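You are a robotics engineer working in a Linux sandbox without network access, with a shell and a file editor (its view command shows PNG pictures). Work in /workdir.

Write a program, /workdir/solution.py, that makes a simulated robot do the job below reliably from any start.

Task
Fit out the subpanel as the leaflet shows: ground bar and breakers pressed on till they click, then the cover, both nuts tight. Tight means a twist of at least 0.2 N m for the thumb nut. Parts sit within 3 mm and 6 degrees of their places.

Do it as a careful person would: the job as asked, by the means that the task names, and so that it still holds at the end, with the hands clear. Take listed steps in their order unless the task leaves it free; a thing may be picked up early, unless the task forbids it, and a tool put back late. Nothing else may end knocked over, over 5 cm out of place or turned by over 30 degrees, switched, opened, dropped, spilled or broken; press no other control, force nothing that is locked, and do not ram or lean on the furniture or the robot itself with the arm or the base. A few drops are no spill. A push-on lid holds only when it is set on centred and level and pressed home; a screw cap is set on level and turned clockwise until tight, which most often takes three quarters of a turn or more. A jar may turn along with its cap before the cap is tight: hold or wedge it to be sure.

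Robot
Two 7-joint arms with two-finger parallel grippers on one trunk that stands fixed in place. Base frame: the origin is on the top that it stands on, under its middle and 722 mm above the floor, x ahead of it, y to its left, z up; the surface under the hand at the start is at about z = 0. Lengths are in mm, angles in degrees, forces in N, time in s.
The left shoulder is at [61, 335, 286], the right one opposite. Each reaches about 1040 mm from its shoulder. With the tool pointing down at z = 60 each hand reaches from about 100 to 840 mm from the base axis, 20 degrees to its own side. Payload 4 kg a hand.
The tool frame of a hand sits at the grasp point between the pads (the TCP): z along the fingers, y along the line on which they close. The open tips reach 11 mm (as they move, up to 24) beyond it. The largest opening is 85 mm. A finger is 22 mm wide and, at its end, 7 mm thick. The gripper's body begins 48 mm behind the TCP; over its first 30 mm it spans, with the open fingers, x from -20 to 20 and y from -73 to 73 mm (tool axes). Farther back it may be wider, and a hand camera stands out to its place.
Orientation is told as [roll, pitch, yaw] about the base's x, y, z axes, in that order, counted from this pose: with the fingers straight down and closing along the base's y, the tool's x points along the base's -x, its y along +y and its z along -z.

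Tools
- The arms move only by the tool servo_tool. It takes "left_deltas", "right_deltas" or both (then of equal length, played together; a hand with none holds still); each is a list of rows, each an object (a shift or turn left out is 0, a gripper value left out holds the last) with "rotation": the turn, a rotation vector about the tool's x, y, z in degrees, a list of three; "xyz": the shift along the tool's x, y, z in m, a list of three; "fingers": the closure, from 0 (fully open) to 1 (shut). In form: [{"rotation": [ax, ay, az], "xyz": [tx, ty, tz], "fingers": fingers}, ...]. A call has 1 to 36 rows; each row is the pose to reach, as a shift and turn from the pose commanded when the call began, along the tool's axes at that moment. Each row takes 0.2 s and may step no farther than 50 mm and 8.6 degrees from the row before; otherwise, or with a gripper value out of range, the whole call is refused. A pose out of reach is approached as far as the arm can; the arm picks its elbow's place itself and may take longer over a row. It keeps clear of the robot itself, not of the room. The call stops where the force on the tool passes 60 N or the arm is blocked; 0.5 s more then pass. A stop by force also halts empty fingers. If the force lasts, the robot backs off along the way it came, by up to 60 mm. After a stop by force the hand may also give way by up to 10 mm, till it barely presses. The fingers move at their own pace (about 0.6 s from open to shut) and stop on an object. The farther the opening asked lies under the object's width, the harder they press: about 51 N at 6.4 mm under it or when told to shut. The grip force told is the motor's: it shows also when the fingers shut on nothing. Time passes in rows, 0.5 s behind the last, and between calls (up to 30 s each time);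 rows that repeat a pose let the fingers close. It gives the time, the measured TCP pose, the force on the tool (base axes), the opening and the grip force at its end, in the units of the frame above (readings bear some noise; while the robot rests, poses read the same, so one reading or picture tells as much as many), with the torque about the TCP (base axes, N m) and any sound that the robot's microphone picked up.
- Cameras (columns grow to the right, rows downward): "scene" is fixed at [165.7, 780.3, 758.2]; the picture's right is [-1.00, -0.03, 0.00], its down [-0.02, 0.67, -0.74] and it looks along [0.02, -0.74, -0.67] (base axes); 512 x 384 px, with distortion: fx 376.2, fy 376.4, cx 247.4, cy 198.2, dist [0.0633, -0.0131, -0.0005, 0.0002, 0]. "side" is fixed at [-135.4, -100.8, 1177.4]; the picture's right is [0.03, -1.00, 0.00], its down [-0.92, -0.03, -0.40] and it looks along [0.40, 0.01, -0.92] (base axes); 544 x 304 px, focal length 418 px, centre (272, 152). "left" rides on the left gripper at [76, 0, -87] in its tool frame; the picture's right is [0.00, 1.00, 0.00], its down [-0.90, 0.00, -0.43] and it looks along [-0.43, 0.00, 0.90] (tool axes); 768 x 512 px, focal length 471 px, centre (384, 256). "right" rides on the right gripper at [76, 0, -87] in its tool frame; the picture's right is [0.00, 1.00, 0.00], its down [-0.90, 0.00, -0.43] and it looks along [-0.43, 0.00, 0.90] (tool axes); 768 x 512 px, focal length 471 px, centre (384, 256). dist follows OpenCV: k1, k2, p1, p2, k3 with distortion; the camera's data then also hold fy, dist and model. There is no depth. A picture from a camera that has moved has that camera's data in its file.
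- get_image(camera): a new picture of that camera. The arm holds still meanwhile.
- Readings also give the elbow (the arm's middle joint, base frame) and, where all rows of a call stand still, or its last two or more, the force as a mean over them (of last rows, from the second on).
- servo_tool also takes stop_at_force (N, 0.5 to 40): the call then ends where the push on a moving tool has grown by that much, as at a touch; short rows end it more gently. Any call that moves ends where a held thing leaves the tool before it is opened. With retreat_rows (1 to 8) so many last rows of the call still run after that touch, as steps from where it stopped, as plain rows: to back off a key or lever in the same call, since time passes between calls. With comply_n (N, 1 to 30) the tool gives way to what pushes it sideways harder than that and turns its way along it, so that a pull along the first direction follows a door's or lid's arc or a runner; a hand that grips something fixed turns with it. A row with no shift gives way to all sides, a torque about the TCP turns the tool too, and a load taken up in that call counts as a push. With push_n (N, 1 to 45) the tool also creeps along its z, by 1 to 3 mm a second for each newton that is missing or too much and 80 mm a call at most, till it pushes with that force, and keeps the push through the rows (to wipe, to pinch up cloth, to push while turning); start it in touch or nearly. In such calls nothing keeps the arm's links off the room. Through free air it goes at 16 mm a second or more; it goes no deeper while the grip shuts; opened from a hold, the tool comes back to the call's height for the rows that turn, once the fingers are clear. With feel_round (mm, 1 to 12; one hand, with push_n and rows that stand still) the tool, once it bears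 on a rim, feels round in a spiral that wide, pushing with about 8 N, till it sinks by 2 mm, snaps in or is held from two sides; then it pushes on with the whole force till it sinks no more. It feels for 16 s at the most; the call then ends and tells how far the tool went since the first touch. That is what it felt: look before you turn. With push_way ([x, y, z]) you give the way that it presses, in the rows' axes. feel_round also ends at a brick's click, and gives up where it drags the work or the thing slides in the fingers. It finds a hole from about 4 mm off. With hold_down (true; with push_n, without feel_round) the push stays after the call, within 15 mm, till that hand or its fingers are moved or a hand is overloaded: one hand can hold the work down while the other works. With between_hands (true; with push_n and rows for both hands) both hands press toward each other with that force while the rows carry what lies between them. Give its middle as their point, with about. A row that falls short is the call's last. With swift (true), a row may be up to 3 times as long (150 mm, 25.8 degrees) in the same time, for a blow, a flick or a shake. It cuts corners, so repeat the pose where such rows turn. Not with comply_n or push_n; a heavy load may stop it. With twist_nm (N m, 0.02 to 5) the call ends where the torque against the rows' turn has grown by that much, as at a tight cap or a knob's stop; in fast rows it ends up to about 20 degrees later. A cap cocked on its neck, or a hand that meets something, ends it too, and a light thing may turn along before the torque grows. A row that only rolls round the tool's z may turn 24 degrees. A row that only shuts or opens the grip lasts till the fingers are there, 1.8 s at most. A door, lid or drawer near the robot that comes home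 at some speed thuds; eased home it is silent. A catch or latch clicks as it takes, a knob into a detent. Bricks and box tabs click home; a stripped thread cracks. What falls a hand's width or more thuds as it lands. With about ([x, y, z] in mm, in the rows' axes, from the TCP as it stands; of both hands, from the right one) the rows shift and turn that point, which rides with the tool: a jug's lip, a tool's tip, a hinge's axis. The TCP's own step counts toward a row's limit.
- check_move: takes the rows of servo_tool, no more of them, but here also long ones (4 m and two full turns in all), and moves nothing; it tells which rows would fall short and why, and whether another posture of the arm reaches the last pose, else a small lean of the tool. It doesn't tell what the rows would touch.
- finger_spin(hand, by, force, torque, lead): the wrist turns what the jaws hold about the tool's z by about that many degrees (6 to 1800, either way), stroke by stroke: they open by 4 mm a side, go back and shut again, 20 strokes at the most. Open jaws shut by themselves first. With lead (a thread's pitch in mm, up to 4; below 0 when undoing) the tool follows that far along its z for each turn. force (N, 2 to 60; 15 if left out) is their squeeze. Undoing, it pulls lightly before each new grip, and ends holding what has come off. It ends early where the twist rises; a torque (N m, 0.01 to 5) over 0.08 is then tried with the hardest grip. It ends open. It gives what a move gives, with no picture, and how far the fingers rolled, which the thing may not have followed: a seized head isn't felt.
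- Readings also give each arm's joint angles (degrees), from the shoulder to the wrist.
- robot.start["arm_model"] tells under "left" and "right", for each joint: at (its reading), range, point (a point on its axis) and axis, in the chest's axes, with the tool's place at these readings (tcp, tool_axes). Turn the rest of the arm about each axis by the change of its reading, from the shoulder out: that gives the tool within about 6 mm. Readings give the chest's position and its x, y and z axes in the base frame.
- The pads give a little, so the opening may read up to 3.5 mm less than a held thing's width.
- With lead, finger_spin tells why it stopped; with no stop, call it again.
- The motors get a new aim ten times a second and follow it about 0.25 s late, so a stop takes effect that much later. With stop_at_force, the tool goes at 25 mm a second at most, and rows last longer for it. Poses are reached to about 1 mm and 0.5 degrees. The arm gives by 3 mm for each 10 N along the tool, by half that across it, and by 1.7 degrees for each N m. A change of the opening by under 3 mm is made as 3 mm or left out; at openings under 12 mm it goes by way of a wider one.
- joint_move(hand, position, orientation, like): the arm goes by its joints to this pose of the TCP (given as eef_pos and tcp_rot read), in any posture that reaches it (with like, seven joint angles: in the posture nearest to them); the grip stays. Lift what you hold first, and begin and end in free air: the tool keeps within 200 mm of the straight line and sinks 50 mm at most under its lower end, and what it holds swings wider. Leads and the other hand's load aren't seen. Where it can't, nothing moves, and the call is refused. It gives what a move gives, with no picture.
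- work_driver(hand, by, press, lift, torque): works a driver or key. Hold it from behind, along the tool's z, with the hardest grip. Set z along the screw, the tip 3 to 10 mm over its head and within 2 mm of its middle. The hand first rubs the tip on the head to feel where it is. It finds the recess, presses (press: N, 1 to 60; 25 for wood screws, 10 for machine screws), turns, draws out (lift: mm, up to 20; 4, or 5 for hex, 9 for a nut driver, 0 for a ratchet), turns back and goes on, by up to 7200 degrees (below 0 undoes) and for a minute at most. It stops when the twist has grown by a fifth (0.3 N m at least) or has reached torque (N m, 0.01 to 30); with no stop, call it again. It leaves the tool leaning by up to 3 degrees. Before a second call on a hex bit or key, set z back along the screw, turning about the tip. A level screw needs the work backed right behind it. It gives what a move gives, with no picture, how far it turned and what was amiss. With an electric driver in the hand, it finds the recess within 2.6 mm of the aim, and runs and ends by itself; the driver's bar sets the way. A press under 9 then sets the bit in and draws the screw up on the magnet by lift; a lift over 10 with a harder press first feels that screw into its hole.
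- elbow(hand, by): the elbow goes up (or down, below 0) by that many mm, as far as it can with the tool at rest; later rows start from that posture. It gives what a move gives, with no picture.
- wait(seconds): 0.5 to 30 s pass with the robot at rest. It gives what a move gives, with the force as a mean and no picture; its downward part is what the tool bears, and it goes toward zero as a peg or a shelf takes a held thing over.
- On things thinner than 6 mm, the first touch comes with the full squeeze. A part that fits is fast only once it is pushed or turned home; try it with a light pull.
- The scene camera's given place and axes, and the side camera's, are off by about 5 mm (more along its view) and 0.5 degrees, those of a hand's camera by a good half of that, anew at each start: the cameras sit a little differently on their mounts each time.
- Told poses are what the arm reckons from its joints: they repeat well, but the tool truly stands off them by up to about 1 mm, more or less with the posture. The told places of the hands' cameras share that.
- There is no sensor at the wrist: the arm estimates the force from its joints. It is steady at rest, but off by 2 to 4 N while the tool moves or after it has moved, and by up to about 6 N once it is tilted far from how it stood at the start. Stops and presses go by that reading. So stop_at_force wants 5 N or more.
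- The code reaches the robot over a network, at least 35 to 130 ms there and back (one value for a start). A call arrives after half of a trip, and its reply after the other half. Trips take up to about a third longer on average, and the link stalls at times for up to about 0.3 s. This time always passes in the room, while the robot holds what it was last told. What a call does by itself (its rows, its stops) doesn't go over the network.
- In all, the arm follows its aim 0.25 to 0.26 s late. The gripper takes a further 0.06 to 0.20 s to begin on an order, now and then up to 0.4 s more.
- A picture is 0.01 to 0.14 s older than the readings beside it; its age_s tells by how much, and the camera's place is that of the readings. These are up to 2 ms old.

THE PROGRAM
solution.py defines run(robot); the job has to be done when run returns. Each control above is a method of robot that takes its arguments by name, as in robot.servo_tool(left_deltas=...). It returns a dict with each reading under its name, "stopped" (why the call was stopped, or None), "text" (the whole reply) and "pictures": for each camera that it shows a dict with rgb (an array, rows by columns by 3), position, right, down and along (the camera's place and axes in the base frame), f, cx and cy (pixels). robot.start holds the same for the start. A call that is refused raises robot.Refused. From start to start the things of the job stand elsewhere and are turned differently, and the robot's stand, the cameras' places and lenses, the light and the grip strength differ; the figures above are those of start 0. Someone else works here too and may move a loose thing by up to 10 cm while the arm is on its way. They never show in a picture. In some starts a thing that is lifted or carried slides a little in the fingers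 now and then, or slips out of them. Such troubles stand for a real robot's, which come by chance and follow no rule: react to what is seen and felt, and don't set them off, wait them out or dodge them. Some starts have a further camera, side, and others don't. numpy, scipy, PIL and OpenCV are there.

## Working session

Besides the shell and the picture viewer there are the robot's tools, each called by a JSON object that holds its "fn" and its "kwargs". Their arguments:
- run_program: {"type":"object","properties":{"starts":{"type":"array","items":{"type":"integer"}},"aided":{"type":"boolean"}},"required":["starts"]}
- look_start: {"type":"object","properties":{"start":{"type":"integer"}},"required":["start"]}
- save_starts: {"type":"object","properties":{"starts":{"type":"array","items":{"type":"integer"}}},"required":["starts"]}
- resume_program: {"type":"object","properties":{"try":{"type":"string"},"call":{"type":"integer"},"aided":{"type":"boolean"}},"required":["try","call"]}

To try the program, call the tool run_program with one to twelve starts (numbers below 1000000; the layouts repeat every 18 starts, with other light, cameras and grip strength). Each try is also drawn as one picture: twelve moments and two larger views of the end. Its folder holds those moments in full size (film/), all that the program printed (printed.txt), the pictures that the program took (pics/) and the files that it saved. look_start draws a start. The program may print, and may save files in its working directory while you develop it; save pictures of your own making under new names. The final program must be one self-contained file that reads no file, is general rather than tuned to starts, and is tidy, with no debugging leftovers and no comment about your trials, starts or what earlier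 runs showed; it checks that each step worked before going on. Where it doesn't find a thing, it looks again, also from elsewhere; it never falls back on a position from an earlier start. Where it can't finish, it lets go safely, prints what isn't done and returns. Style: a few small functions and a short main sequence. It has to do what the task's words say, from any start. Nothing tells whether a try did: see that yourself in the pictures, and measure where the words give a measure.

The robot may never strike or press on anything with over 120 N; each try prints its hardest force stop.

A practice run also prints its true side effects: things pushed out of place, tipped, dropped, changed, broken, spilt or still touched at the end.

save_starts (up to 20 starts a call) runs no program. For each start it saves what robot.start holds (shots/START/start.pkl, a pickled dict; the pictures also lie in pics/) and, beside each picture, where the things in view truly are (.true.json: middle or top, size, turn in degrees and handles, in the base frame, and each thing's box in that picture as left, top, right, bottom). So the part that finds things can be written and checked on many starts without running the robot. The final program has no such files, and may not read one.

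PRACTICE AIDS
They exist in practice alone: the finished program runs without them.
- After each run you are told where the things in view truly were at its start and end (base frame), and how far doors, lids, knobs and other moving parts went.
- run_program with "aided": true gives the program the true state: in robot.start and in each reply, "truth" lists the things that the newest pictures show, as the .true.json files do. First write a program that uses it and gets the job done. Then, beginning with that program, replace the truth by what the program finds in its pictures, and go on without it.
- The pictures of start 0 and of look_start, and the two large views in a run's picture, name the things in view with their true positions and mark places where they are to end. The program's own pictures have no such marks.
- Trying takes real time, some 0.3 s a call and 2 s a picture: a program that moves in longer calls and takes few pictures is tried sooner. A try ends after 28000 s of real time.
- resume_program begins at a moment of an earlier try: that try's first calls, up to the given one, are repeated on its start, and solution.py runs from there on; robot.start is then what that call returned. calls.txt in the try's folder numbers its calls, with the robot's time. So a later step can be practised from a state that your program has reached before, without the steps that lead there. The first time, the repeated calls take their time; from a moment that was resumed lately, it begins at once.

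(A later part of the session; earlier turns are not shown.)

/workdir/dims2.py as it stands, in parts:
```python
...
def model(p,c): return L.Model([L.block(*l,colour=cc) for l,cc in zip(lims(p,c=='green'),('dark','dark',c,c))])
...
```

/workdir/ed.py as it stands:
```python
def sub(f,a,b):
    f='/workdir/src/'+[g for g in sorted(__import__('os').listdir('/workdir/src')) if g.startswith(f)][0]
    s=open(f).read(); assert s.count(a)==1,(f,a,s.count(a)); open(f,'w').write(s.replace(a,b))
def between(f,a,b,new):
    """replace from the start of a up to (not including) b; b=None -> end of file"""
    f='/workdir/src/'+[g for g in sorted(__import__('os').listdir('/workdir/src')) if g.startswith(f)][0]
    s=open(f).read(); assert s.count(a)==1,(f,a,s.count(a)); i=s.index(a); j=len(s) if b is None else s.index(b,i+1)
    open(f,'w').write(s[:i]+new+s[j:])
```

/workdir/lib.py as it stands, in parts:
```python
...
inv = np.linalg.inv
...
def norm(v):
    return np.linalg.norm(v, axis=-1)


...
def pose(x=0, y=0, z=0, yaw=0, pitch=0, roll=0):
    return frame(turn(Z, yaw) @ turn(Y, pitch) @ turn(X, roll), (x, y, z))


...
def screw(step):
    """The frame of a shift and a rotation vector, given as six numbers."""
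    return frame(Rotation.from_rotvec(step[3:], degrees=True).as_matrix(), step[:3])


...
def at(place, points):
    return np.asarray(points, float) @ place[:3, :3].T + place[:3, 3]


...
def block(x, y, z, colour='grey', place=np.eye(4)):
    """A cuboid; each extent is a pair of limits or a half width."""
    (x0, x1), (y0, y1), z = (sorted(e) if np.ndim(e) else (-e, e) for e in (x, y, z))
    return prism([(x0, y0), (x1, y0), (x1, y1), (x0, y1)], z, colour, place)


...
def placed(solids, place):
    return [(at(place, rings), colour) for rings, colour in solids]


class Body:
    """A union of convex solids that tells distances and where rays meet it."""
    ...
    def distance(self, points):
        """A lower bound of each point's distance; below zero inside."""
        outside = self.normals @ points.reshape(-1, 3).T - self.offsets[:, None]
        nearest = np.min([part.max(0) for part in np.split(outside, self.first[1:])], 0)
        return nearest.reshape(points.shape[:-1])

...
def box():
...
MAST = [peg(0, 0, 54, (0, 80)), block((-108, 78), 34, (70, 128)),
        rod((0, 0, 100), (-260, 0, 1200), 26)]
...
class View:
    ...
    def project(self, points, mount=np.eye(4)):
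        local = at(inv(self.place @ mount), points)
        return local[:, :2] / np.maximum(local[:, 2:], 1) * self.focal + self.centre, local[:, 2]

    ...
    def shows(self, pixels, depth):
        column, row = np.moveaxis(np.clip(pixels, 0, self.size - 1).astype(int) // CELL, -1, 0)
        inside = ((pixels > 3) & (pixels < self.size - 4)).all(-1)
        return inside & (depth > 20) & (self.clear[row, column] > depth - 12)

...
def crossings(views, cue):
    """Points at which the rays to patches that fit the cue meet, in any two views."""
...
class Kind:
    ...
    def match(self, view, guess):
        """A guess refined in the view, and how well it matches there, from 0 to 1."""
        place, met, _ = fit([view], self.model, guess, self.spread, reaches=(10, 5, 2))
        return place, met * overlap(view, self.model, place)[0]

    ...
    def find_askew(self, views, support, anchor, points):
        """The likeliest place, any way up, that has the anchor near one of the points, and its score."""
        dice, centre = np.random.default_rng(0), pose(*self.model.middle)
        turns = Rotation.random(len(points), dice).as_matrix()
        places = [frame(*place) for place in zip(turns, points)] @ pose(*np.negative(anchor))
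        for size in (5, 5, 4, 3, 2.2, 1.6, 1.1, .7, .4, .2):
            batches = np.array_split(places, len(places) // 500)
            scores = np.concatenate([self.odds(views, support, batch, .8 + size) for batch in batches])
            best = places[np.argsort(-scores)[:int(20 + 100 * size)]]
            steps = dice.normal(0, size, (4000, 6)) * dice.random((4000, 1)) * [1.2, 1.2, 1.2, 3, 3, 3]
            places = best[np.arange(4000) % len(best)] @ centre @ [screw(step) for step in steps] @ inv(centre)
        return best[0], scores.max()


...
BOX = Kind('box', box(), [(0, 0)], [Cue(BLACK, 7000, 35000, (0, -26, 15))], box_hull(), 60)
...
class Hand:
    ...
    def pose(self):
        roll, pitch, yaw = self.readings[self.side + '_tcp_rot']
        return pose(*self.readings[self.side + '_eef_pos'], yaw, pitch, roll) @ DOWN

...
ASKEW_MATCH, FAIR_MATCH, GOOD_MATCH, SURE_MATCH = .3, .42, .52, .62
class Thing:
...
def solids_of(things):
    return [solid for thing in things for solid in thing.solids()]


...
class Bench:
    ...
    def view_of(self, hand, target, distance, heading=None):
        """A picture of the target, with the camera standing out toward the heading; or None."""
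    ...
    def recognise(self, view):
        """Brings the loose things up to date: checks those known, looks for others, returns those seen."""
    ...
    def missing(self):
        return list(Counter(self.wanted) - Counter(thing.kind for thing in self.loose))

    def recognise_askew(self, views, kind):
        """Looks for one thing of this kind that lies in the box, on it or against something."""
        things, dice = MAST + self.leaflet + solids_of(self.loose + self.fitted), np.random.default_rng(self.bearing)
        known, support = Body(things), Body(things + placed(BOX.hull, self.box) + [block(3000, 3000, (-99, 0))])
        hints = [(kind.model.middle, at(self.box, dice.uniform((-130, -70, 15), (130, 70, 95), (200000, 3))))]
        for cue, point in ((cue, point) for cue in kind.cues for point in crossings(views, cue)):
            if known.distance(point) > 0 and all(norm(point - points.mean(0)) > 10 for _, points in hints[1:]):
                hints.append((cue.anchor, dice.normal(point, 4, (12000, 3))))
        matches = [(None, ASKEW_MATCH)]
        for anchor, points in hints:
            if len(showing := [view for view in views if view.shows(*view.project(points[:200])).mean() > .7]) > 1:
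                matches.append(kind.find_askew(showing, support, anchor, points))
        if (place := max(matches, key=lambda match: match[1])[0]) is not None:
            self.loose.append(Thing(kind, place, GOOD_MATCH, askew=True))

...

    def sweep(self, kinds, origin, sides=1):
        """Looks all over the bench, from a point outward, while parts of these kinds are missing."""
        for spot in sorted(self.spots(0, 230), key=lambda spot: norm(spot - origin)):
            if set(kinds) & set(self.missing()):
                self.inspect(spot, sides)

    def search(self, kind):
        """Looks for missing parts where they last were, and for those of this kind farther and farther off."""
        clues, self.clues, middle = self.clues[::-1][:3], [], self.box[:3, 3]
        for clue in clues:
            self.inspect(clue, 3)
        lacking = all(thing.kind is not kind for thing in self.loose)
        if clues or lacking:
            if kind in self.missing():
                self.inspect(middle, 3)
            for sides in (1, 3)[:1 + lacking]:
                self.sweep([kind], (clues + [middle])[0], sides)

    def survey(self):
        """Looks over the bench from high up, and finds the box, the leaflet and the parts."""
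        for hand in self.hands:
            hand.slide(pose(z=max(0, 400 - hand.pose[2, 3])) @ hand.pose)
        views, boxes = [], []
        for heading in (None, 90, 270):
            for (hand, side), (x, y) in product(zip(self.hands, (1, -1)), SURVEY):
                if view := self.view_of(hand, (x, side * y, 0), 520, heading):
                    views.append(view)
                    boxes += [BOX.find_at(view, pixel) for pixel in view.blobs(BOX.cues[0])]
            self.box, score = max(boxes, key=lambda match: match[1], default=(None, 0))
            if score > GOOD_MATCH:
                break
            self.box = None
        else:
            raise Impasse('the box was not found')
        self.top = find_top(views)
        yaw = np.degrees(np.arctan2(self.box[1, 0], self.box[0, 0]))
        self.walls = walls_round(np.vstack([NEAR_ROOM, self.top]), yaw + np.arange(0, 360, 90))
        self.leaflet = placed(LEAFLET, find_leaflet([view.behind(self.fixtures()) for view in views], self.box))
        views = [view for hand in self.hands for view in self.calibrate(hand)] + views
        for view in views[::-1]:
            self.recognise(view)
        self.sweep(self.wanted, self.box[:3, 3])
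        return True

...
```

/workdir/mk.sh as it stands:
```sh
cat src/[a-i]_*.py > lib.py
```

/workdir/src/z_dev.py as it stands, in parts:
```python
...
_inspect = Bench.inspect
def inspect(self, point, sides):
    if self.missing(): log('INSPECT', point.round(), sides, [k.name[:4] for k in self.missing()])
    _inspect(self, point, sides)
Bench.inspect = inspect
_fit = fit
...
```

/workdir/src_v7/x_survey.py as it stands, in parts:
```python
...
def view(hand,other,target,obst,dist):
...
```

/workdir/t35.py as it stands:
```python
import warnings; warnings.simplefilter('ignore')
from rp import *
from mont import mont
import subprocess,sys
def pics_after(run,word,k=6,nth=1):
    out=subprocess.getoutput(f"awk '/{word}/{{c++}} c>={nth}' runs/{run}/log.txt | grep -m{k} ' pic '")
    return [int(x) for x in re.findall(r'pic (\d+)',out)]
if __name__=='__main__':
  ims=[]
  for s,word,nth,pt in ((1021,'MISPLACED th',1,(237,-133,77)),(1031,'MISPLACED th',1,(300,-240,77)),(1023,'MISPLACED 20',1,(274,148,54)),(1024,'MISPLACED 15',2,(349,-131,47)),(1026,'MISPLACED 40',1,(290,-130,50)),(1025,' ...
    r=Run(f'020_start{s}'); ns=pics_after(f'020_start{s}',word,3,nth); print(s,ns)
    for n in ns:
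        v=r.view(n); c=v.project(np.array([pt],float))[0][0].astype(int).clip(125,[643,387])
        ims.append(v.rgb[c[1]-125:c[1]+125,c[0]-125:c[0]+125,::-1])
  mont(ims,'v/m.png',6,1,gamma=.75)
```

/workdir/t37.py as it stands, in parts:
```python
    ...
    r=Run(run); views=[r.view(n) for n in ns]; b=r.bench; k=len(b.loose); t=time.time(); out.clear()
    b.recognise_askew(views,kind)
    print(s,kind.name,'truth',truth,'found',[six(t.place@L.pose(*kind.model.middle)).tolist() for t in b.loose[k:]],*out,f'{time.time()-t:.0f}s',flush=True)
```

```bash
cd /workdir; cat src/f_hand*.py src/h_plan*.py
```

```text
# ---------------------------------------------------------------- moving a hand

HOVER = 105                                 # height of a carried thing's underside
FAR_OUT = 790                               # from the shoulder, as seen from above
TIGHT = .3                                  # N m


class Hand:
    """One arm with its gripper and its camera."""

    def __init__(self, robot, side, readings, sounds):
        self.robot, self.side, self.readings, self.sounds = robot, side, readings, sounds
        self.arm = Arm(robot.start['arm_model'][side], robot.start['chest position'])
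        self.aim = self.pose
        self.mount = np.eye(4)              # the camera's true place against its told one
        self.box = None                     # the box's place as this arm reckons it
        self.held = None                    # the thing in the fingers, placed in the tool's frame
        self.planned = None                 # the grasp by which it was taken

    @property
    def pose(self):
        roll, pitch, yaw = self.readings[self.side + '_tcp_rot']
        return pose(*self.readings[self.side + '_eef_pos'], yaw, pitch, roll) @ DOWN

    @property
    def angles(self):
        return np.array(self.readings[self.side + '_joint angles'], float)

    @property
    def width(self):
        return float(np.clip(self.readings[self.side + '_width'], 0, FULL_OPEN))

    @property
    def force(self):
        return np.array(self.readings[self.side + '_contact_force'], float)

    def grasp(self):
        """The grasp as it truly is."""
        return Grasp(inv(self.held.place), self.width)

    def solids(self):
        return self.arm.links(self.angles) + placed(PALM + fingers(self.width), self.pose)

    def call(self, control, **arguments):
        try:
            reply = getattr(self.robot, control)(**arguments)
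        except self.robot.Refused as refusal:
            raise Refusal(f'{control} was refused: {refusal}') from None
        self.readings.update(reply)
        self.sounds.update(re.findall(r'\w+', ' '.join(re.findall('heard:(.*)', reply['text']))))
        if self.held and control != 'get_image' and 'left the tool' in (reply['stopped'] or ''):
            self.aim = self.pose
            raise Setback(f'the {self.held.kind.name} slipped out')
        return reply

    def servo(self, rows, **options):
        return self.call('servo_tool', **{self.side + '_deltas': rows}, **options)

    def open(self, width):
        closure = float(np.clip(1 - width / FULL_OPEN, 0, 1))
        self.servo([{'fingers': closure}] * 2)

    def slide(self, target, stride=20, **options):
        """Moves the tool in a straight line, by so many mm a row."""
        start, step = self.aim, step_between(self.aim, target)
        count = int(min(36, max(norm(step[:3]) / stride, norm(step[3:]) / 5) + 1))
        rows = [{'xyz': (part[:3] / 1000).tolist(), 'rotation': part[3:].tolist()}
                for part in np.linspace(0, step, count + 1)[1:]]
        reply = self.servo(rows, **options)
        self.aim = target
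        if reply['stopped'] and "on the row's line" in reply['stopped']:
            gone = step_between(start, self.pose)
            self.aim = start @ screw(step * np.clip(gone @ step / (step @ step + 1e-9), 0, 1))
        elif reply['stopped']:
            self.aim = self.pose
        return reply

    def reach(self, target, **options):
        """A straight move that has to arrive."""
        stopped = self.slide(target, **options)['stopped']
        if stopped or norm(step_between(self.pose, target)) > 6:
            raise Setback(f'the {self.side} hand did not arrive: {stopped or "it fell short"}')

    def lift(self, height):
        """Goes straight up into free air, where the aim is known again after a push."""
        self.slide(pose(z=height) @ self.pose, stride=10)
        self.aim = self.pose

    def rise(self):
        """Lifts the fingers and what they hold clear of the bench's things."""
        solids = placed(fingers(self.width) + (self.held.solids() if self.held else []), self.pose)
        lowest = min(rings[..., 2].min() for rings, _ in solids)
        if lowest < HOVER - 5:
            self.lift(HOVER - lowest)

    def draw_in(self):
        """Brings a load in from full stretch, where the shoulder is too weak to swing it up."""
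        out = (self.aim[:3, 3] - self.arm.shoulder) * [1, 1, 0]
        if norm(out) > FAR_OUT + 40:
            self.slide(pose(*FAR_OUT * unit(out) - out) @ self.aim, stride=10)

    def settle(self, target):
        """Takes out what the held thing lags sideways behind the place aimed at."""
        for _ in range(4):
            lag = (target - self.pose @ self.held.place)[:2, 3]
            if not .3 < norm(lag) < 5:
                return
            self.slide(pose(*.8 * lag) @ self.aim)

    def bear_down(self, **options):
        """Follows the held thing down with a light push, till it bears."""
        self.servo([{}] * 2, push_n=10, push_way=(-self.aim[2, :3]).tolist(), **options)
        self.aim = self.pose

    def swing(self, centre, degrees):
        """Screws clockwise about the upright through a point till the twist rises; returns how far it got."""
        start, down = self.aim, -self.aim[2, :3]
        rows = [{'xyz': (down * part * THREAD / 360 / 1000).tolist(), 'rotation': (down * part).tolist()}
                for part in np.linspace(0, degrees, abs(degrees) // 8 + 2)[1:]]
        stopped = self.servo(rows, about=at(inv(start), centre).tolist(), twist_nm=TIGHT)['stopped']
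        self.aim = self.pose if stopped else swung(start, centre, degrees, THREAD)
        return step_between(start, self.aim)[3:] @ down

    def height_over(self, place):
        """How far the held thing is above this place."""
        return self.pose[2, 3] - (place @ inv(self.held.place))[2, 3]

    def travel(self, stops):
        """Moves by the joints through the stops."""
        for angles in in_pieces(stops)[1:]:
            target = self.arm.tool_pose(angles)
            rpy = Rotation.from_matrix((target @ DOWN)[:3, :3]).as_euler('xyz', degrees=True)
            reply = self.call('joint_move', hand=self.side, position=target[:3, 3].tolist(),
                              orientation=rpy.tolist(), like=angles.tolist())
            self.aim = self.pose if reply['stopped'] else target
            if reply['stopped']:
                raise Setback(f'the {self.side} arm was stopped: {reply["stopped"]}')

    def strain(self, angles):
        """How awkward each row of joint angles is."""
        return np.abs(angles[:, [0, 2, 4]]) @ [.5, .7, .4] + 3 * np.maximum(15 - self.arm.leeway(angles), 0)

    def effort(self, angles):
        """A rank for rows of joint angles: a short way there, and an easy posture."""
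        way = np.abs(angles - self.angles)
        return .4 * way.max(1) + .1 * way.sum(1) + self.strain(angles)

# ---------------------------------------------------------------- planning how to get a part to its seat

ROOMY, NARROW, CRAMPED = 16, 8, 6           # how much wider than the thing the fingers open


class Site:
    """A place of a thing, inside the box or not, and the grasps that come at it from above there."""

    def __init__(self, kind, place, choice, spare=ROOMY, inside=False):
        self.place, self.spare, self.inside = place, spare, inside
        self.above = kind.raised(place, max(HOVER, at(place, kind.model.corners)[:, 2].min() + 30))
        self.grasps = [grasp for grasp in choice if grasp.suits(place)]
        self.thrift = spare < ROOMY         # a cramped site makes do with smaller margins

    def moved(self, shift):
        site = copy(self)
        site.place, site.above = shift @ self.place, shift @ self.above
        return site

    def opening(self, grasp):
        return min(grasp.width + self.spare, FULL_OPEN)

    def tools(self, grasp):
        """The tool's poses: gripping, lifted with the thing, and drawn back without it."""
        gripping, lifted = self.place @ grasp.tool, self.above @ grasp.tool
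        back = (.6 * (gripping[2, 3] - lifted[2, 3])) * gripping[:2, 2]
        return gripping, lifted, pose(*back) @ lifted

    def room(self, space, grasp):
        """The hand's clearance on its ways to and from the thing."""
        gripping, *ends = self.tools(grasp)
        tools = [gripping + share * (end - gripping) for end in ends for share in (.2, .5, 1)]
        return space.hand_room([gripping] + tools).min() + 4 * self.thrift


def levelled(place):
    """The place turned the least so that the thing's most upright axis stands plumb."""
    axis = np.abs(place[2, :3]).argmax()
    tilt = np.cross(place[:3, axis] * np.sign(place[2, axis]), Z)
    return frame(Rotation.from_rotvec(tilt).as_matrix() @ place[:3, :3], place[:3, 3])


def site_of(bench, thing, spare=ROOMY):
    """The site of a loose thing; the bar, which lies aslant on the bench, is taken as if it lay level."""
    kind, place = thing.kind, thing.place
    if kind is BAR and not thing.askew:
        place = levelled(place @ pose(*kind.model.middle)) @ pose(*-kind.model.middle)
    choice = kind.fitting + kind.carrying + kind.awkward * (spare < ROOMY) + kind.corners * (spare < NARROW)
    return Site(kind, place, choice, spare, bench.in_box(thing))


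class Planner:
    """Finds the next move of one thing toward its seat, by way of stops on the bench if need be."""

    def __init__(self, bench, thing, seats):
        self.bench, self.thing, self.kind = bench, thing, thing.kind
        self.seats = [Site(self.kind, seat, self.kind.fitting, CRAMPED, True) for seat in seats]
        self.around = Body(bench.obstacles(thing) + bench.rest + [hand.arm.foot for hand in bench.hands])
        self.stops = [self.stops_for(rest) for rest in self.kind.rests]
        self.space, self.option, self.solvable = map(cache, (self.space, self.option, self.solvable))

    def stops_for(self, rest):
        """Free places on the bench at which the thing can rest this way up, the handiest first."""
        site, skin = site_of(self.bench, Thing(self.kind, rest)), at(rest, self.kind.skin)
        radius = norm(skin[:, :2]).max()
        spots = self.bench.spots(.6 * radius + 60)
        room = self.around.distance(spots) - radius
        reach = np.array([norm((spots - hand.arm.shoulder)[:, :2]) for hand in self.bench.hands])
        rank = np.abs(reach - 450).clip(80).sum(0) / 2 + norm(spots - self.thing.middle) / 5 - 3 * room.clip(None, 80)
        rank += [self.exposure(spot) for spot in spots]
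        chosen, sites = [], []
        for spot in spots[np.argsort(rank)[:300]]:
            if len(chosen) < 8 and all(norm(spot - other) > 100 for other in chosen):
                shifts = [pose(*spot[:2], yaw=yaw) for yaw in (0, 90, 180, 270, 45, 135, 225, 315)]
                free = [site.moved(shift) for shift in shifts if self.around.distance(at(shift, skin)).min() > 20]
                chosen, sites = chosen + [spot] * bool(free), sites + free
        return sites

    def exposure(self, point):
        """A cost for working near the bench's edge, over which a part could fall."""
        return max(0, 260 - self.bench.inset(point))

    def space(self, hand, opening, inside):
        parked = self.bench.other(hand).arm.links(REST_POSTURE)
        return Space(hand.arm, self.bench.obstacles(self.thing, inside) + parked, opening)

    def option(self, hand, site, grasp):
        """What it costs to use the grasp at the site (or inf), and the postures lifted and drawn back."""
        space, tools = self.space(hand, site.opening(grasp), site.inside), site.tools(grasp)
        postures = hand.arm.postures(tools[0])
        if len(postures) and (room := site.room(space, grasp)) > 0:
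            arm_room, ends, needed = space.arm_room(postures), [], 5 - 13 * site.thrift
            good = arm_room > needed
            for tool in tools[1:]:
                angles, reached = hand.arm.follow(postures, tool)
                ends.append(angles)
                good &= reached & (np.abs(angles - postures).max(1) < 45)
                if good.any():
                    arm_room = np.minimum(arm_room, space.arm_room(angles))
                    good &= arm_room > needed
            if good.any():
                lean = np.degrees(np.arccos(np.clip(-tools[0][2, 2], -1, 1)))
                cost = (hand.strain(postures) + 2 * np.maximum(50 - arm_room, 0))[good].min()
                return cost + lean ** 2 / 40 + 8 * max(0, 6 - room), ends[0][good], ends[1][good]
        return np.inf, None, None

    def moves(self, site, stops_left, lean):
        """Yields cost, hand, grasp and end of the moves from the site that lead on to the seat, if there is one."""
        for ends in self.stops if stops_left else [self.seats]:
            shared = [grasp for grasp in site.grasps if ends and grasp.suits(ends[0].place)
                      and (stops_left or grasp in self.kind.fitting and grasp.lean <= lean)]
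            takes = [(hand, grasp) for hand, grasp in product(self.bench.hands, shared)
                     if not stops_left or self.option(hand, site, grasp)[0] < np.inf]
            for end in ends if takes else ():
                if not (stops_left and self.seats) or self.solvable(end, stops_left - 1, lean):
                    for hand, grasp in takes:
                        if (cost := self.option(hand, end, grasp)[0]) < np.inf:
                            if (cost := cost + self.option(hand, site, grasp)[0]) < np.inf:
                                yield cost + self.carry(hand, site, end, grasp), hand, grasp, end

    def carry(self, hand, site, end, grasp):
        """A cost for the way from site to site, by how far the joints have to go and where it ends."""
        first, last = (self.option(hand, stop, grasp)[1] for stop in (site, end))
        return .8 * np.abs(first[:, None] - last).max(2).min() + self.exposure(end.place[:3, 3])

    def solvable(self, site, stops_left, lean):
        return next(self.moves(site, stops_left, lean), None)

    def least_lean(self):
        """How far from upright the tool has to lean at the seat."""
        leans = (grasp.lean for seat in self.seats for grasp in seat.grasps for hand in self.bench.hands
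                 if self.option(hand, seat, grasp)[0] < np.inf)
        return min(leans, default=0)

    def next_move(self, stops, spare):
        """The best of the first moves found with so many stops: cost, hand, grasp, start and end; or None."""
        site, lean, moves = site_of(self.bench, self.thing, spare), self.least_lean(), []
        untried = (move for move in self.moves(site, stops, lean) if self.bench.misses[move[1:3]] < 2)
        for cost, hand, grasp, end in islice(untried, 60):
            cost += self.solvable(end, stops - 1, lean)[0] if stops and self.seats else 0
            moves.append((cost + 100 * self.bench.misses[hand, grasp], hand, grasp, site, end))
        return min(moves, key=lambda move: move[0], default=None)

    def drag_move(self):
        """A move that drags the thing, under the shut fingers, to where there is more room to take it; or None."""
        def room(shift):
            space = partial(self.space, self.bench.hands[0], inside=site.inside)
            moved = roomy.moved(pose(*shift))
            return max((moved.room(space(moved.opening(grasp)), grasp) for grasp in roomy.grasps), default=0)

        roomy = site_of(self.bench, self.thing)
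        site, skin = Site(self.kind, roomy.place, [], 0, roomy.inside), skin_points(self.thing.solids(), 8)
        around, over = Body(self.bench.obstacles(self.thing, site.inside)), self.thing.middle + 200 * Z
        top = over - Z * Body(self.thing.solids()).cast(over, -Z[None])[0]
        touches = [Grasp(inv(site.place) @ grasp.tool, 0) for closing in turn(Z, range(0, 180, 30)) @ Y
                   for lean in (0, 15, -15) for grasp in grasp_pair(top, closing, turn(closing, lean) @ -Z, 0, lean)]
        shifts = [way * length for way, length in product(turn(Z, range(0, 360, 30)) @ X, (15, 30, 55))
                  if around.distance(skin + np.linspace(0, way * length, 6)[:, None]).min()
                  > min(around.distance(skin).min(), 0) - 1]
        for shift in sorted(shifts, key=room, reverse=True)[:4]:
            end = site.moved(pose(*shift))
            moves = [(self.option(hand, site, touch)[0] + self.option(hand, end, touch)[0], hand, touch, site, end)
                     for hand, touch in product(self.bench.hands, touches)]
            if (move := min(moves, key=lambda move: move[0]))[0] < np.inf and room(shift) > room(0 * X) + 3:
                return move
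        return None
```

```bash
cd /workdir
cat > e.py <<'E'
from ed import *
between('g', '    def recognise_askew(self', '    def sweep(self', '''    def recognise_askew(self, views, kind, anywhere=False):
        """Looks for a thing that lies in the box, on it or against something: at its cues, or anywhere in the box."""
        things, dice = MAST + self.leaflet + solids_of(self.loose + self.fitted), np.random.default_rng(self.bearing)
        known, support = Body(things), Body(things + placed(BOX.hull, self.box) + [block(3000, 3000, (-99, 0))])
        hints, matches = [], [(None, ASKEW_MATCH)]
        for cue, point in ((cue, point) for cue in kind.cues for point in crossings(views, cue)):
            if known.distance(point) > 0 and all(norm(point - points.mean(0)) > 10 for _, points in hints):
                hints.append((cue.anchor, dice.normal(point, 4, (12000, 3))))
        if anywhere:
            hints = [(kind.model.middle, at(self.box, dice.uniform((-130, -70, 15), (130, 70, 95), (300000, 3))))]
        for anchor, points in hints:
            if len(showing := [view for view in views if view.shows(*view.project(points[:200])).mean() > .7]) > 1:
                matches.append(kind.find_askew(showing, support, anchor, points))
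        if (place := max(matches, key=lambda match: match[1])[0]) is not None:
            self.loose.append(Thing(kind, place, GOOD_MATCH, askew=True))

    def inspect(self, point, sides):
        """Looks for the missing parts round a point, from so many sides; returns the views."""
        views, self.bearing = [], self.bearing + 47
        for bearing in self.bearing + np.arange(0, 360, 360 / sides):
            target = at(pose(*point[:2], yaw=bearing), (80 * (sides > 1), 0, 0))
            for hand in sorted(self.hands, key=lambda hand: abs(norm(hand.arm.shoulder - point) - 500)):
                if self.missing() and (view := self.view_of(hand, target, 400)):
                    self.recognise(view)
                    views.append(view)
                    break
        for kind in self.missing():
            self.recognise_askew(views, kind)
        return views

''')
between('g', '        lacking = all(thing.kind', '    def survey(self', '''        lacking, origin = all(thing.kind is not kind for thing in self.loose), (clues + [middle])[0]
        if (clues or lacking) and kind in self.missing():
            views = self.inspect(middle, 3)
            self.sweep([kind], origin)
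            if kind in self.missing():
                self.recognise_askew(views, kind, anywhere=True)
            if lacking:
                self.sweep([kind], origin, 3)

''')
sub('e', '''            best = places[np.argsort(-scores)[:int(20 + 100 * size)]]
            steps = dice.normal(0, size, (4000, 6)) * dice.random((4000, 1)) * [1.2, 1.2, 1.2, 3, 3, 3]
            places = best[np.arange(4000) % len(best)] @ centre @ [screw(step) for step in steps] @ inv(centre)
''', '''            best = places[np.argsort(-scores)[:int(20 + count * size / 40)]]
            steps = dice.normal(0, size, (count, 6)) * dice.random((count, 1)) * [1.2, 1.2, 1.2, 3.5, 3.5, 3.5]
            places = best[np.arange(count) % len(best)] @ centre @ [screw(step) for step in steps] @ inv(centre)
''')
sub('e', "        dice, centre = np.random.default_rng(0), pose(*self.model.middle)\n", "        dice, centre, count = np.random.default_rng(0), pose(*self.model.middle), max(4000, len(points) // 25)\n")
sub('z', "    _inspect(self, point, sides)\n", "    return _inspect(self, point, sides)\n")
E
cat ed.py; python e.py; sh mk.sh; sed -i 's/    b.recognise_askew(views,kind)/    b.recognise_askew(views,kind,bool(os.environ.get("ANY")))/' t37.py
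(ANY=1 timeout 560 python t37.py 1023 1009 1026 1013 > /tmp/o_a.txt 2>&1 &); ANY=1 timeout 560 python t37.py 1024 1021 1019 1015 > /tmp/o_b.txt 2>&1; sleep 10; cat /tmp/o_a.txt /tmp/o_b.txt
```

```text
def sub(f,a,b):
    f='/workdir/src/'+[g for g in sorted(__import__('os').listdir('/workdir/src')) if g.startswith(f)][0]
    s=open(f).read(); assert s.count(a)==1,(f,a,s.count(a)); open(f,'w').write(s.replace(a,b))
def between(f,a,b,new):
    """replace from the start of a up to (not including) b; b=None -> end of file"""
    f='/workdir/src/'+[g for g in sorted(__import__('os').listdir('/workdir/src')) if g.startswith(f)][0]
    s=open(f).read(); assert s.count(a)==1,(f,a,s.count(a)); i=s.index(a); j=len(s) if b is None else s.index(b,i+1)
    open(f,'w').write(s[:i]+new+s[j:])
1023 20 A breaker truth (274, 148, 54) found [[272.2, 146.5, 57.1, 174.1, -0.5, 65.9]] D3:0.59 77s
1009 40 A breaker truth (296, -106, 57) found [[296.1, -105.5, 55.9, -18.6, 88.8, 21.3]] D2:0.72 72s
1026 40 A breaker truth 0 found [[280.5, -210.6, 56.5, 140.8, 10.4, 178.1]] D3:0.31 74s
1024 15 A breaker truth (349, -131, 47) found [[349.7, -125.9, 46.0, 136.2, 25.9, 95.3]] D2:0.67 67s
1021 thumb nut truth (237, -133, 77) found [[237.6, -132.5, 76.5, 7.9, -10.0, 98.8]] D2:0.67 77s
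1019 20 A breaker truth (258, -274, 40) found [[257.5, -274.8, 40.5, 64.1, 86.6, -29.0]] D3:0.60 68s
1015 40 A breaker truth (323, 103, 69) found [[292.4, 67.5, 75.3, 122.9, -10.6, 77.7]] D2:0.34 67s
```

```bash
cd /workdir; cat src/a_geometry*.py src/b_parts*.py src/c_arm*.py
```

```text
"""Fits out the subpanel: ground bar, breakers, cover and thumb nuts, in the leaflet's order.

The hand cameras find the parts by matching their shapes. A part that lies the wrong way up or
out of the fitting hand's reach is first set down anew. Lengths are in mm, angles in degrees.
"""
import re
from collections import Counter, namedtuple
from contextlib import suppress
from copy import copy
from functools import cache, lru_cache, partial
from itertools import combinations, islice, product

import cv2
import numpy as np
from scipy.optimize import least_squares
from scipy.spatial.transform import Rotation

X, Y, Z = np.eye(3)
inv = np.linalg.inv


class Setback(Exception):
    """A step did not work; the text says why."""


class Refusal(Setback):
    """The robot would not make a move."""


class Impasse(Setback):
    """There is no move to make."""


# ---------------------------------------------------------------- geometry

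def norm(v):
    return np.linalg.norm(v, axis=-1)


def unit(v):
    return v / norm(v)[..., None]


def turn(axis, degrees):
    """Rotation matrices about a unit axis, for one angle or an array of them."""
    angle = np.radians(np.asarray(degrees, float))[..., None, None]
    x, y, z = axis
    cross = np.array([[0, -z, y], [z, 0, -x], [-y, x, 0]], float)
    return np.eye(3) + np.sin(angle) * cross + (1 - np.cos(angle)) * (cross @ cross)


def frame(rotation, position=(0, 0, 0)):
    matrix = np.eye(4)
    matrix[:3, :3], matrix[:3, 3] = rotation, position
    return matrix


def pose(x=0, y=0, z=0, yaw=0, pitch=0, roll=0):
    return frame(turn(Z, yaw) @ turn(Y, pitch) @ turn(X, roll), (x, y, z))


def squared(axes):
    """The rotation matrix nearest to these columns."""
    u, _, vt = np.linalg.svd(np.array(axes, float))
    return u @ vt


def screw(step):
    """The frame of a shift and a rotation vector, given as six numbers."""
    return frame(Rotation.from_rotvec(step[3:], degrees=True).as_matrix(), step[:3])


def step_between(start, end):
    """The shift and rotation vector that lead from one frame to another, in the first's axes."""
    move = inv(start) @ end
    return np.r_[move[:3, 3], Rotation.from_matrix(move[:3, :3]).as_rotvec(degrees=True)]


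def swung(place, centre, degrees, lead=0):
    """A frame turned clockwise about the upright through a point, as a nut with this lead goes."""
    return pose(*centre[:2], -lead * degrees / 360, -degrees) @ pose(*-centre[:2]) @ place


def at(place, points):
    return np.asarray(points, float) @ place[:3, :3].T + place[:3, 3]


def prism(polygon, heights, colour, place=np.eye(4)):
    """A convex solid: its lower and upper ring of corners, and its colour."""
    rings = [[(x, y, z) for x, y in polygon] for z in heights]
    return at(place, rings), colour


def block(x, y, z, colour='grey', place=np.eye(4)):
    """A cuboid; each extent is a pair of limits or a half width."""
    (x0, x1), (y0, y1), z = (sorted(e) if np.ndim(e) else (-e, e) for e in (x, y, z))
    return prism([(x0, y0), (x1, y0), (x1, y1), (x0, y1)], z, colour, place)


def peg(x, y, radius, z, colour='grey', place=np.eye(4), sides=8):
    angles = np.arange(sides) * 2 * np.pi / sides
    return prism(np.c_[x + radius * np.cos(angles), y + radius * np.sin(angles)], z, colour, place)


def rod(start, end, radius):
    along = unit(np.subtract(end, start, dtype=float))
    across = unit(np.cross(along, np.eye(3)[np.abs(along).argmin()]))
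    place = frame(np.c_[across, np.cross(along, across), along], start)
    return peg(0, 0, radius, (0, norm(np.subtract(end, start))), place=place)


def placed(solids, place):
    return [(at(place, rings), colour) for rings, colour in solids]


class Body:
    """A union of convex solids that tells distances and where rays meet it."""

    def __init__(self, solids):
        self.solids = solids
        normals, offsets = [], []
        for (low, high), _ in solids:
            up = unit(high[0] - low[0])
            faces = np.vstack([unit(np.cross(np.roll(low, -1, 0) - low, up)), up, -up])
            normals.append(faces)
            offsets.append((faces * np.vstack([low, high[0], low[0]])).sum(1))
        self.first = np.cumsum([0] + [len(faces) for faces in normals[:-1]])
        self.normals, self.offsets = np.vstack(normals), np.concatenate(offsets)

    def distance(self, points):
        """A lower bound of each point's distance; below zero inside."""
        outside = self.normals @ points.reshape(-1, 3).T - self.offsets[:, None]
        nearest = np.min([part.max(0) for part in np.split(outside, self.first[1:])], 0)
        return nearest.reshape(points.shape[:-1])

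    def cast(self, origin, rays):
        """For each ray the depth at which it meets the body (or inf), and the solid it meets."""
        slope = rays @ self.normals.T + 1e-9
        depth = (self.offsets - self.normals @ origin) / slope
        enter = np.maximum.reduceat(np.where(slope < 0, depth, -np.inf), self.first, 1)
        leave = np.minimum.reduceat(np.where(slope > 0, depth, np.inf), self.first, 1)
        enter = np.where((enter < leave) & (enter > 0), enter, np.inf)
        return enter.min(1), enter.argmin(1)


def edge_points(rings):
    """Points spread along a solid's edges, and the edges' directions there."""
    low, high = rings
    starts, ends = np.vstack([low, high, low]), np.vstack([np.roll(low, -1, 0), np.roll(high, -1, 0), high])
    lengths = norm(ends - starts)
    counts = np.where(lengths > 1.2, np.ceil(lengths / (1 + lengths ** .5 / 2.5)), 0).astype(int)
    points = [np.linspace(start, end, count + 2)[1:-1] for start, end, count in zip(starts, ends, counts)]
    return np.vstack(points), np.repeat(unit(ends - starts), counts, 0)


def skin_points(solids, spacing):
    """Points on the faces of cuboids, their corners included."""
    points = []
    for (low, high), _ in solids:
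        edges = np.array([low[1], low[3], high[0]]) - low[0]
        grid = np.array(list(product(*(np.linspace(0, 1, int(n / spacing) + 2) for n in norm(edges)))))
        points.append(low[0] + grid[(grid % 1 == 0).any(1)] @ edges)
    return np.vstack(points)


# ---------------------------------------------------------------- the things of the job

PITCH = 25.4
SLOT_COLOURS = {0: 'green', 2: 'red', 3: 'red', 5: 'red', 4: 'blue', 6: 'blue', 7: 'blue'}
STUD_X, THREAD = 129.2, 1


def breaker(colour):
    half, toggle = (24.9, 19.5) if colour == 'green' else (12.2, 6.7)
    return [block(half, 36, (0, 48), 'dark'), block(half, 21, (48, 62), 'dark'),
            block(toggle, (-11.5, -.5), (62, 74), colour),
            block(half - 1.3, (4.9, 19.3), (62, 62.2), colour)]


def slot_span(slot):
    return (slot - 4) * PITCH, (slot - (2 if SLOT_COLOURS[slot] == 'green' else 3)) * PITCH


def cover():
    plate = [block(145, y, (0, 2)) for y in ((-3.5, 85), (-85, -48.8))]
    plate += [block((side * 102.5, side * 145), 85, (0, 2)) for side in (-1, 1)]
    squares = [block(np.add(slot_span(slot), (1, -1)), (27.4, 45.5), (2, 2.06), colour)
               for slot, colour in SLOT_COLOURS.items()]
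    holes = [peg(side * STUD_X, 0, 4, (2, 2.03), 'hole') for side in (-1, 1)]
    return plate + squares + holes + [block(102, (25.6, 78), (2, 2.03), 'paper'),
                                      block(29.6, (6, 17.6), (2, 23.6), 'dark')]


def box():
    solids = [block(142.5, 82.5, (0, 2.5)), block(107.8, (-68.3, 16.3), (2.5, 15), 'black')]
    solids += [block(107.8, y, (15, 24.2), 'black') for y in ((-68.8, -64), (11.9, 16.7))]
    for side, (z, colour) in product((-1, 1), (((0, 65.6), 'grey'), ((65.6, 65.7), 'rim'))):
        solids += [block(145, (side * 82.5, side * 85), z, colour),
                   block((side * 142.5, side * 145), 85, z, colour)]
    for side in (-1, 1):
        solids += [block((side * 119.3, side * 142.5), 14, (64, 66), 'rim'),
                   peg(side * STUD_X, 0, 3, (66, 82), 'rim')]
    return solids


def box_hull():
    """What the fingers have to keep off inside the box; the walls are thickened outward."""
    solids = [block(145, 85, (0, 2.5)), block(108, (-69, 17), (0, 24)), block(92, (-17, -3), (0, 29.5))]
    for side in (-1, 1):
        solids += [block(154, (side * 82.5, side * 94), (0, 66)), block((side * 142.5, side * 154), 94, (0, 66)),
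                   block((side * 119, side * 145), 14, (0, 66)), block(3, 3, (66, 82), place=pose(side * STUD_X))]
    return solids


CLOSED_BOX = [block(145, 85, (0, 66))] + [block(3, 3, (66, 82), place=pose(side * STUD_X)) for side in (-1, 1)]


def bar():
    solids = [block(60.4, 8, (0, 12), 'green'), block(60.4, 6, (12, 32), 'steel')]
    for x in np.linspace(-50.3, 50.3, 8):
        solids += [block(*arms, (32.6, 32.8), 'hole', pose(x)) for arms in ((2.4, .42), (.42, 2.4))]
        solids.append(peg(x, 19.9, 2.3, (-6.05, 6.05), 'hole', pose(roll=90)))
    return solids


def nut():
    return [peg(0, 0, 13.35, (6, 18), 'dark', sides=16), peg(0, 0, 8.4, (0, 6), 'brass', sides=12),
            peg(0, 0, 3.4, (18, 18.03), 'hole', sides=12), peg(0, 0, 2.9, (-.03, 0), 'hole')]


LEAFLET_BOARD = pose(y=-96, z=6, roll=60)
LEAFLET = [block(225, (-12, 305), (-110, 6), 'paper', LEAFLET_BOARD)]

# ---------------------------------------------------------------- the robot's body

FULL_OPEN = 85
DOWN = pose(pitch=180)                      # the tool at roll, pitch and yaw 0
CAMERA = frame(np.c_[Y, (-.9027, 0, -.4303), (-.4303, 0, .9027)], (76, 0, -87))
REST_POSTURE = np.array([0, -25, 0, 75, 0, 110, 0.])
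JOINT_MARGINS = np.array([8, 5, 8, 2, 8, 4, 8])
LEAST_BENDS = np.array([-180, -180, -180, 20, -180, 12, -180])      # elbow and wrist never stretch
MAST = [peg(0, 0, 54, (0, 80)), block((-108, 78), 34, (70, 128)),
        rod((0, 0, 100), (-260, 0, 1200), 26)]
PALM = [block(20, 73, (-93, -48)), block(38, 38, (-170, -78)), block((-56, -32), 16, (-122, -80)),
        block((62, 102), 15, (-116, -81)), block((30, 84), 46, (-162, -116))]


def tip_reach(width):
    """How far the fingertips reach beyond the TCP at this opening."""
    return np.sqrt(57.5 ** 2 - (width / 2 - 5.7) ** 2) - 33


def fingers(width):
    tip = tip_reach(width)
    pieces = [(11, 7, 38, 0), (11, 14, 38, 8), (14, 24, 44, 36), (16, 32, tip + 50, 43)]
    return [block(half, (side * width / 2, side * (width / 2 + thick)), (tip - back, tip - front))
            for half, thick, back, front in pieces for side in (-1, 1)]


def zyz_angles(rotation, flip):
    first = np.arctan2(rotation[:, 1, 2] * flip, rotation[:, 0, 2] * flip)
    second = np.arccos(np.clip(rotation[:, 2, 2], -1, 1)) * flip
    third = np.arctan2(rotation[:, 2, 1] * flip, -rotation[:, 2, 0] * flip)
    return np.degrees(np.c_[first, second, third])


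def in_pieces(stops, longest=55):
    """The same way by the joints, cut into pieces short enough to be taken straight."""
    return stops[:1] + [angles for start, end in zip(stops, stops[1:])
                        for angles in np.linspace(start, end, int(np.abs(end - start).max() / longest) + 2)[1:]]


class Arm:
    """Kinematics of one arm, from the model that the robot tells."""

    def __init__(self, model, chest):
        points = np.array(model['point'] + [model['tcp']], float) + chest
        axes = unit(np.array(model['axis'], float))
        tool = squared(np.transpose(model['tool_axes']))
        for j, reading in enumerate(model['at']):
            undo = turn(axes[j], -reading)
            points[j + 1:] = (points[j + 1:] - points[j]) @ undo.T + points[j]
            axes[j + 1:] = axes[j + 1:] @ undo.T
            tool = undo @ tool
        self.points, self.axes, self.tool = points, axes, tool
        low, high = np.transpose(model['range'])
        self.low, self.high = np.maximum(low + JOINT_MARGINS, LEAST_BENDS), high - JOINT_MARGINS
        self.shoulder = np.r_[points[0, :2], points[1, 2]]
        self.foot = rod(self.shoulder * [1, 1, 0], self.shoulder, 56)
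        self.upper, self.fore, self.hand = np.diff(points[[1, 3, 5, 7], 2])

    def forward(self, angles):
        """Joint points with the TCP last, tool rotations and joint axes, for rows of angles."""
        rotation = np.tile(np.eye(3), (len(angles), 1, 1))
        points, axes = [np.tile(self.points[0], (len(angles), 1))], []
        for j in range(7):
            axes.append(rotation @ self.axes[j])
            rotation = rotation @ turn(self.axes[j], angles[:, j])
            points.append(points[-1] + rotation @ (self.points[j + 1] - self.points[j]))
        return np.stack(points, 1), rotation @ self.tool, np.stack(axes, 1)

    def tool_pose(self, angles):
        points, rotation, _ = self.forward(angles[None])
        return frame(rotation[0], points[0, 7])

    def follow(self, angles, target):
        """Moves rows of angles to the target by small steps; also tells which get there well."""
        for _ in range(5):
            points, rotation, axes = self.forward(angles)
            twist = target[:3, :3] @ rotation.swapaxes(1, 2)
            twist = (twist - twist.swapaxes(1, 2))[:, [2, 0, 1], [1, 2, 0]] / 2
            error = np.c_[target[:3, 3] - points[:, 7], 300 * twist]
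            rates = np.concatenate([np.cross(axes, points[:, 7:] - points[:, :7]), 300 * axes], 2)
            gain = np.linalg.solve(rates.swapaxes(1, 2) @ rates + 100 * np.eye(6), error[..., None])
            angles = angles + np.degrees(rates @ gain)[..., 0]
        return angles, (norm(error) < 1) & (self.leeway(angles) > 0)

    def leeway(self, angles):
        """Degrees left before a joint comes to the end of its useful range."""
        return np.minimum(angles - self.low, self.high - angles).min(1)

    def postures(self, target):
        """Joint angles that reach the target, with the elbow swung out by various amounts."""
        line = target[:3, 3] - self.hand * target[:3, 2] - self.shoulder
        span, line = norm(line), unit(line)
        bend = (span ** 2 - self.upper ** 2 - self.fore ** 2) / (2 * self.upper * self.fore)
        if not -.83 < bend < .95:
            return np.zeros((0, 7))
        bend = np.degrees(np.arccos(bend))
        ahead = (span ** 2 + self.upper ** 2 - self.fore ** 2) / (2 * span)
        up = turn(line, [.1, 20, -20, 45, -45]) @ unit(Z - line * line[2])
        z = unit(ahead * line + np.sqrt(self.upper ** 2 - ahead ** 2) * up)
        y = unit(np.cross(up, line))
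        shoulder = np.stack([np.cross(y, z), y, z], 2)
        wrist = (shoulder @ turn(Y, bend)).swapaxes(1, 2) @ target[:3, :3] @ self.tool.T
        angles = np.vstack([np.c_[zyz_angles(shoulder, f), [bend] * len(up), zyz_angles(wrist, g)]
                            for f, g in product((1, -1), repeat=2)])
        angles *= np.sign(self.axes[:, 1] + self.axes[:, 2])
        usable = (np.abs(angles[:, [0, 2]]) < [150, 110]).all(1) & (angles[:, 5] > 0)
        angles, good = self.follow(angles[usable], target)
        return angles[good]

    def links(self, angles):
        """The arm as solids, without its hand."""
        points = self.forward(angles[None])[0][0]
        foot, elbow, wrist, tcp = self.shoulder * [1, 1, 0], points[3], points[5], points[7]
        joints = [(foot, self.shoulder), (self.shoulder, elbow), (elbow, wrist)]
        return [rod(a, b + 50 * unit(b - a), 62) for a, b in joints] + [
            rod(wrist + 50 * unit(wrist - tcp), (wrist + tcp) / 2, 54)]


class Space:
    """Tells how freely an arm moves among obstacles, with its fingers and what they hold."""

    def __init__(self, arm, obstacles, width, load=(), margin=25):
        self.arm, self.margin, self.obstacles = arm, margin, Body(obstacles + [arm.foot])
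        self.others = Body(obstacles)
        near, far = skin_points(fingers(width), 14), skin_points(PALM + list(load), 28)
        self.skin = np.vstack([near, far])
        self.padding = np.r_[[2.] * len(near), [8.] * len(far)]

    def hand_room(self, tools):
        """The hand's clearance at each of these tool poses."""
        skins = np.array([at(tool, self.skin) for tool in tools])
        return np.minimum(self.obstacles.distance(skins) - self.padding, skins[..., 2] - self.padding).min(1)

    def arm_room(self, angles):
        """The links' clearance, from the obstacles and from the hand, at each row of angles."""
        points, rotation, _ = self.arm.forward(angles)
        shoulder, elbow, wrist, tcp = (points[:, [j]] for j in (1, 3, 5, 7))
        share = np.linspace(0, 1, 9)[:, None]
        upper = shoulder + share[2:] * (elbow - shoulder)
        lower = np.concatenate([elbow + share * (wrist - elbow), wrist + share[:4] * (tcp - wrist)], 1)
        skin = tcp + self.skin[::7] @ rotation.swapaxes(1, 2)
        return np.min([self.others.distance(upper).min(1) - 65,
                       np.minimum(self.obstacles.distance(lower), lower[..., 2]).min(1) - 55,
                       norm(skin[:, None] - upper[:, :, None]).min((1, 2)) - 75], 0)

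    def room(self, angles):
        points, rotations, _ = self.arm.forward(angles)
        tools = [frame(rotation, tcp) for rotation, tcp in zip(rotations, points[:, 7])]
        return np.minimum(self.hand_room(tools), self.arm_room(angles))

    def passable(self, start, end):
        """Whether the joints can run straight from posture to posture, with less room only near the ends."""
        angles = np.linspace(start, end, int(np.abs(end - start).max() / 2.5) + 3)
        first, last = (room - 1 + np.abs(angles - stop).max(1)
                       for room, stop in zip(self.room(angles[[0, -1]]), (start, end)))
        needed = np.minimum(np.minimum(first, last), self.margin)
        return all((self.room(angles[rows]) >= needed[rows]).all()
                   for rows in (slice(len(angles) // 2 % 7, None, 7), slice(None)))

    def way_out(self, stop):
        """A way from this posture to a roomier one nearby, or just itself if it has room or there is none."""
        tool, shifts = self.arm.tool_pose(stop), product((0, 45, -45), (0, 45, -45), (0, 35))
        nearby = [self.arm.follow(stop[None], pose(*shift) @ tool) for shift in list(shifts)[1:]]
        nearby = np.vstack([stop] + [angles[reached] for angles, reached in nearby])
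        for i in np.argsort(-self.room(nearby).clip(None, 38), kind='stable'):
            if i == 0 or self.passable(stop, nearby[i]):
                return [stop] + [nearby[i]] * bool(i)

    def route(self, start, end, detour=0):
        """Stops that lead clear of everything from one posture to another, or None."""
        if not detour and self.passable(start, end):
            return [start, end]
        out, back = self.way_out(start), self.way_out(end)
        if not detour and self.passable(out[-1], back[-1]):
            return out + back[::-1]
        dice = np.random.default_rng(detour)
        trees = [out], [back]
        for attempt in range(400):
            grown, other, spread = trees[attempt % 2], trees[1 - attempt % 2], min(attempt / 120, 1)
            path = grown[dice.integers(len(grown)) * (dice.random() < .7 * spread)]
            joints = np.where(dice.random(7) < spread, dice.random(7) < .5, [0, 1, 1, 1, 0, 0, 0])
            share = dice.uniform(.5, 1) * min(1, .08 + 2 * spread + .2 * detour)
            stop = path[-1] + (REST_POSTURE - path[-1]) * joints * share + dice.normal(0, 15 * spread, 7)
            stop = stop.clip(self.arm.low, self.arm.high)
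            if self.room(stop[None])[0] > self.margin and self.passable(path[-1], stop):
                grown.append(path + [stop])
                for rest in sorted(other, key=lambda rest: np.abs(rest[-1] - stop).max())[:2]:
                    if self.passable(stop, rest[-1]):
                        stops = (grown[-1] + rest[::-1])[::-1 if attempt % 2 else 1]
                        return stops if detour else self.tightened(stops)
        return None

    def reroute(self, stops, i, choice):
        """Puts the first of these postures that leaves a free way in place of a stop."""
        for stop in choice:
            if (self.room(stop[None])[0] > self.margin and self.passable(stops[i - 1], stop)
                    and self.passable(stop, stops[i + 1])):
                stops[i] = stop
                return

    def tightened(self, stops):
        """The same way, each stop drawn toward the middle between its neighbours as far as there is room."""
        for i in [*range(1, len(stops) - 1)] * 2:
            pull = (stops[i - 1] + stops[i + 1]) / 2 - stops[i]
            self.reroute(stops, i, [stops[i] + share * pull for share in (1, .6, .3)])
        return stops

    def flattened(self, stops):
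        """The same way, with the tool kept low and near the straight line between its ends."""
        stops = in_pieces(stops, 45)
        line = np.linspace(*(self.arm.tool_pose(stop)[:3, 3] for stop in (stops[0], stops[-1])), len(stops))
        for i in [*range(1, len(stops) - 1)] * 2:
            tool = self.arm.tool_pose(stops[i])
            pulls = ((line[i] + lift * Z - tool[:3, 3]) * share for share, lift in product((1, .5), (0, 25, 60)))
            ends = (self.arm.follow(stops[i][None], pose(*pull) @ tool) for pull in pulls if pull[2] < 5)
            self.reroute(stops, i, (angles[0] for angles, reached in ends if reached[0]))
        return stops
```

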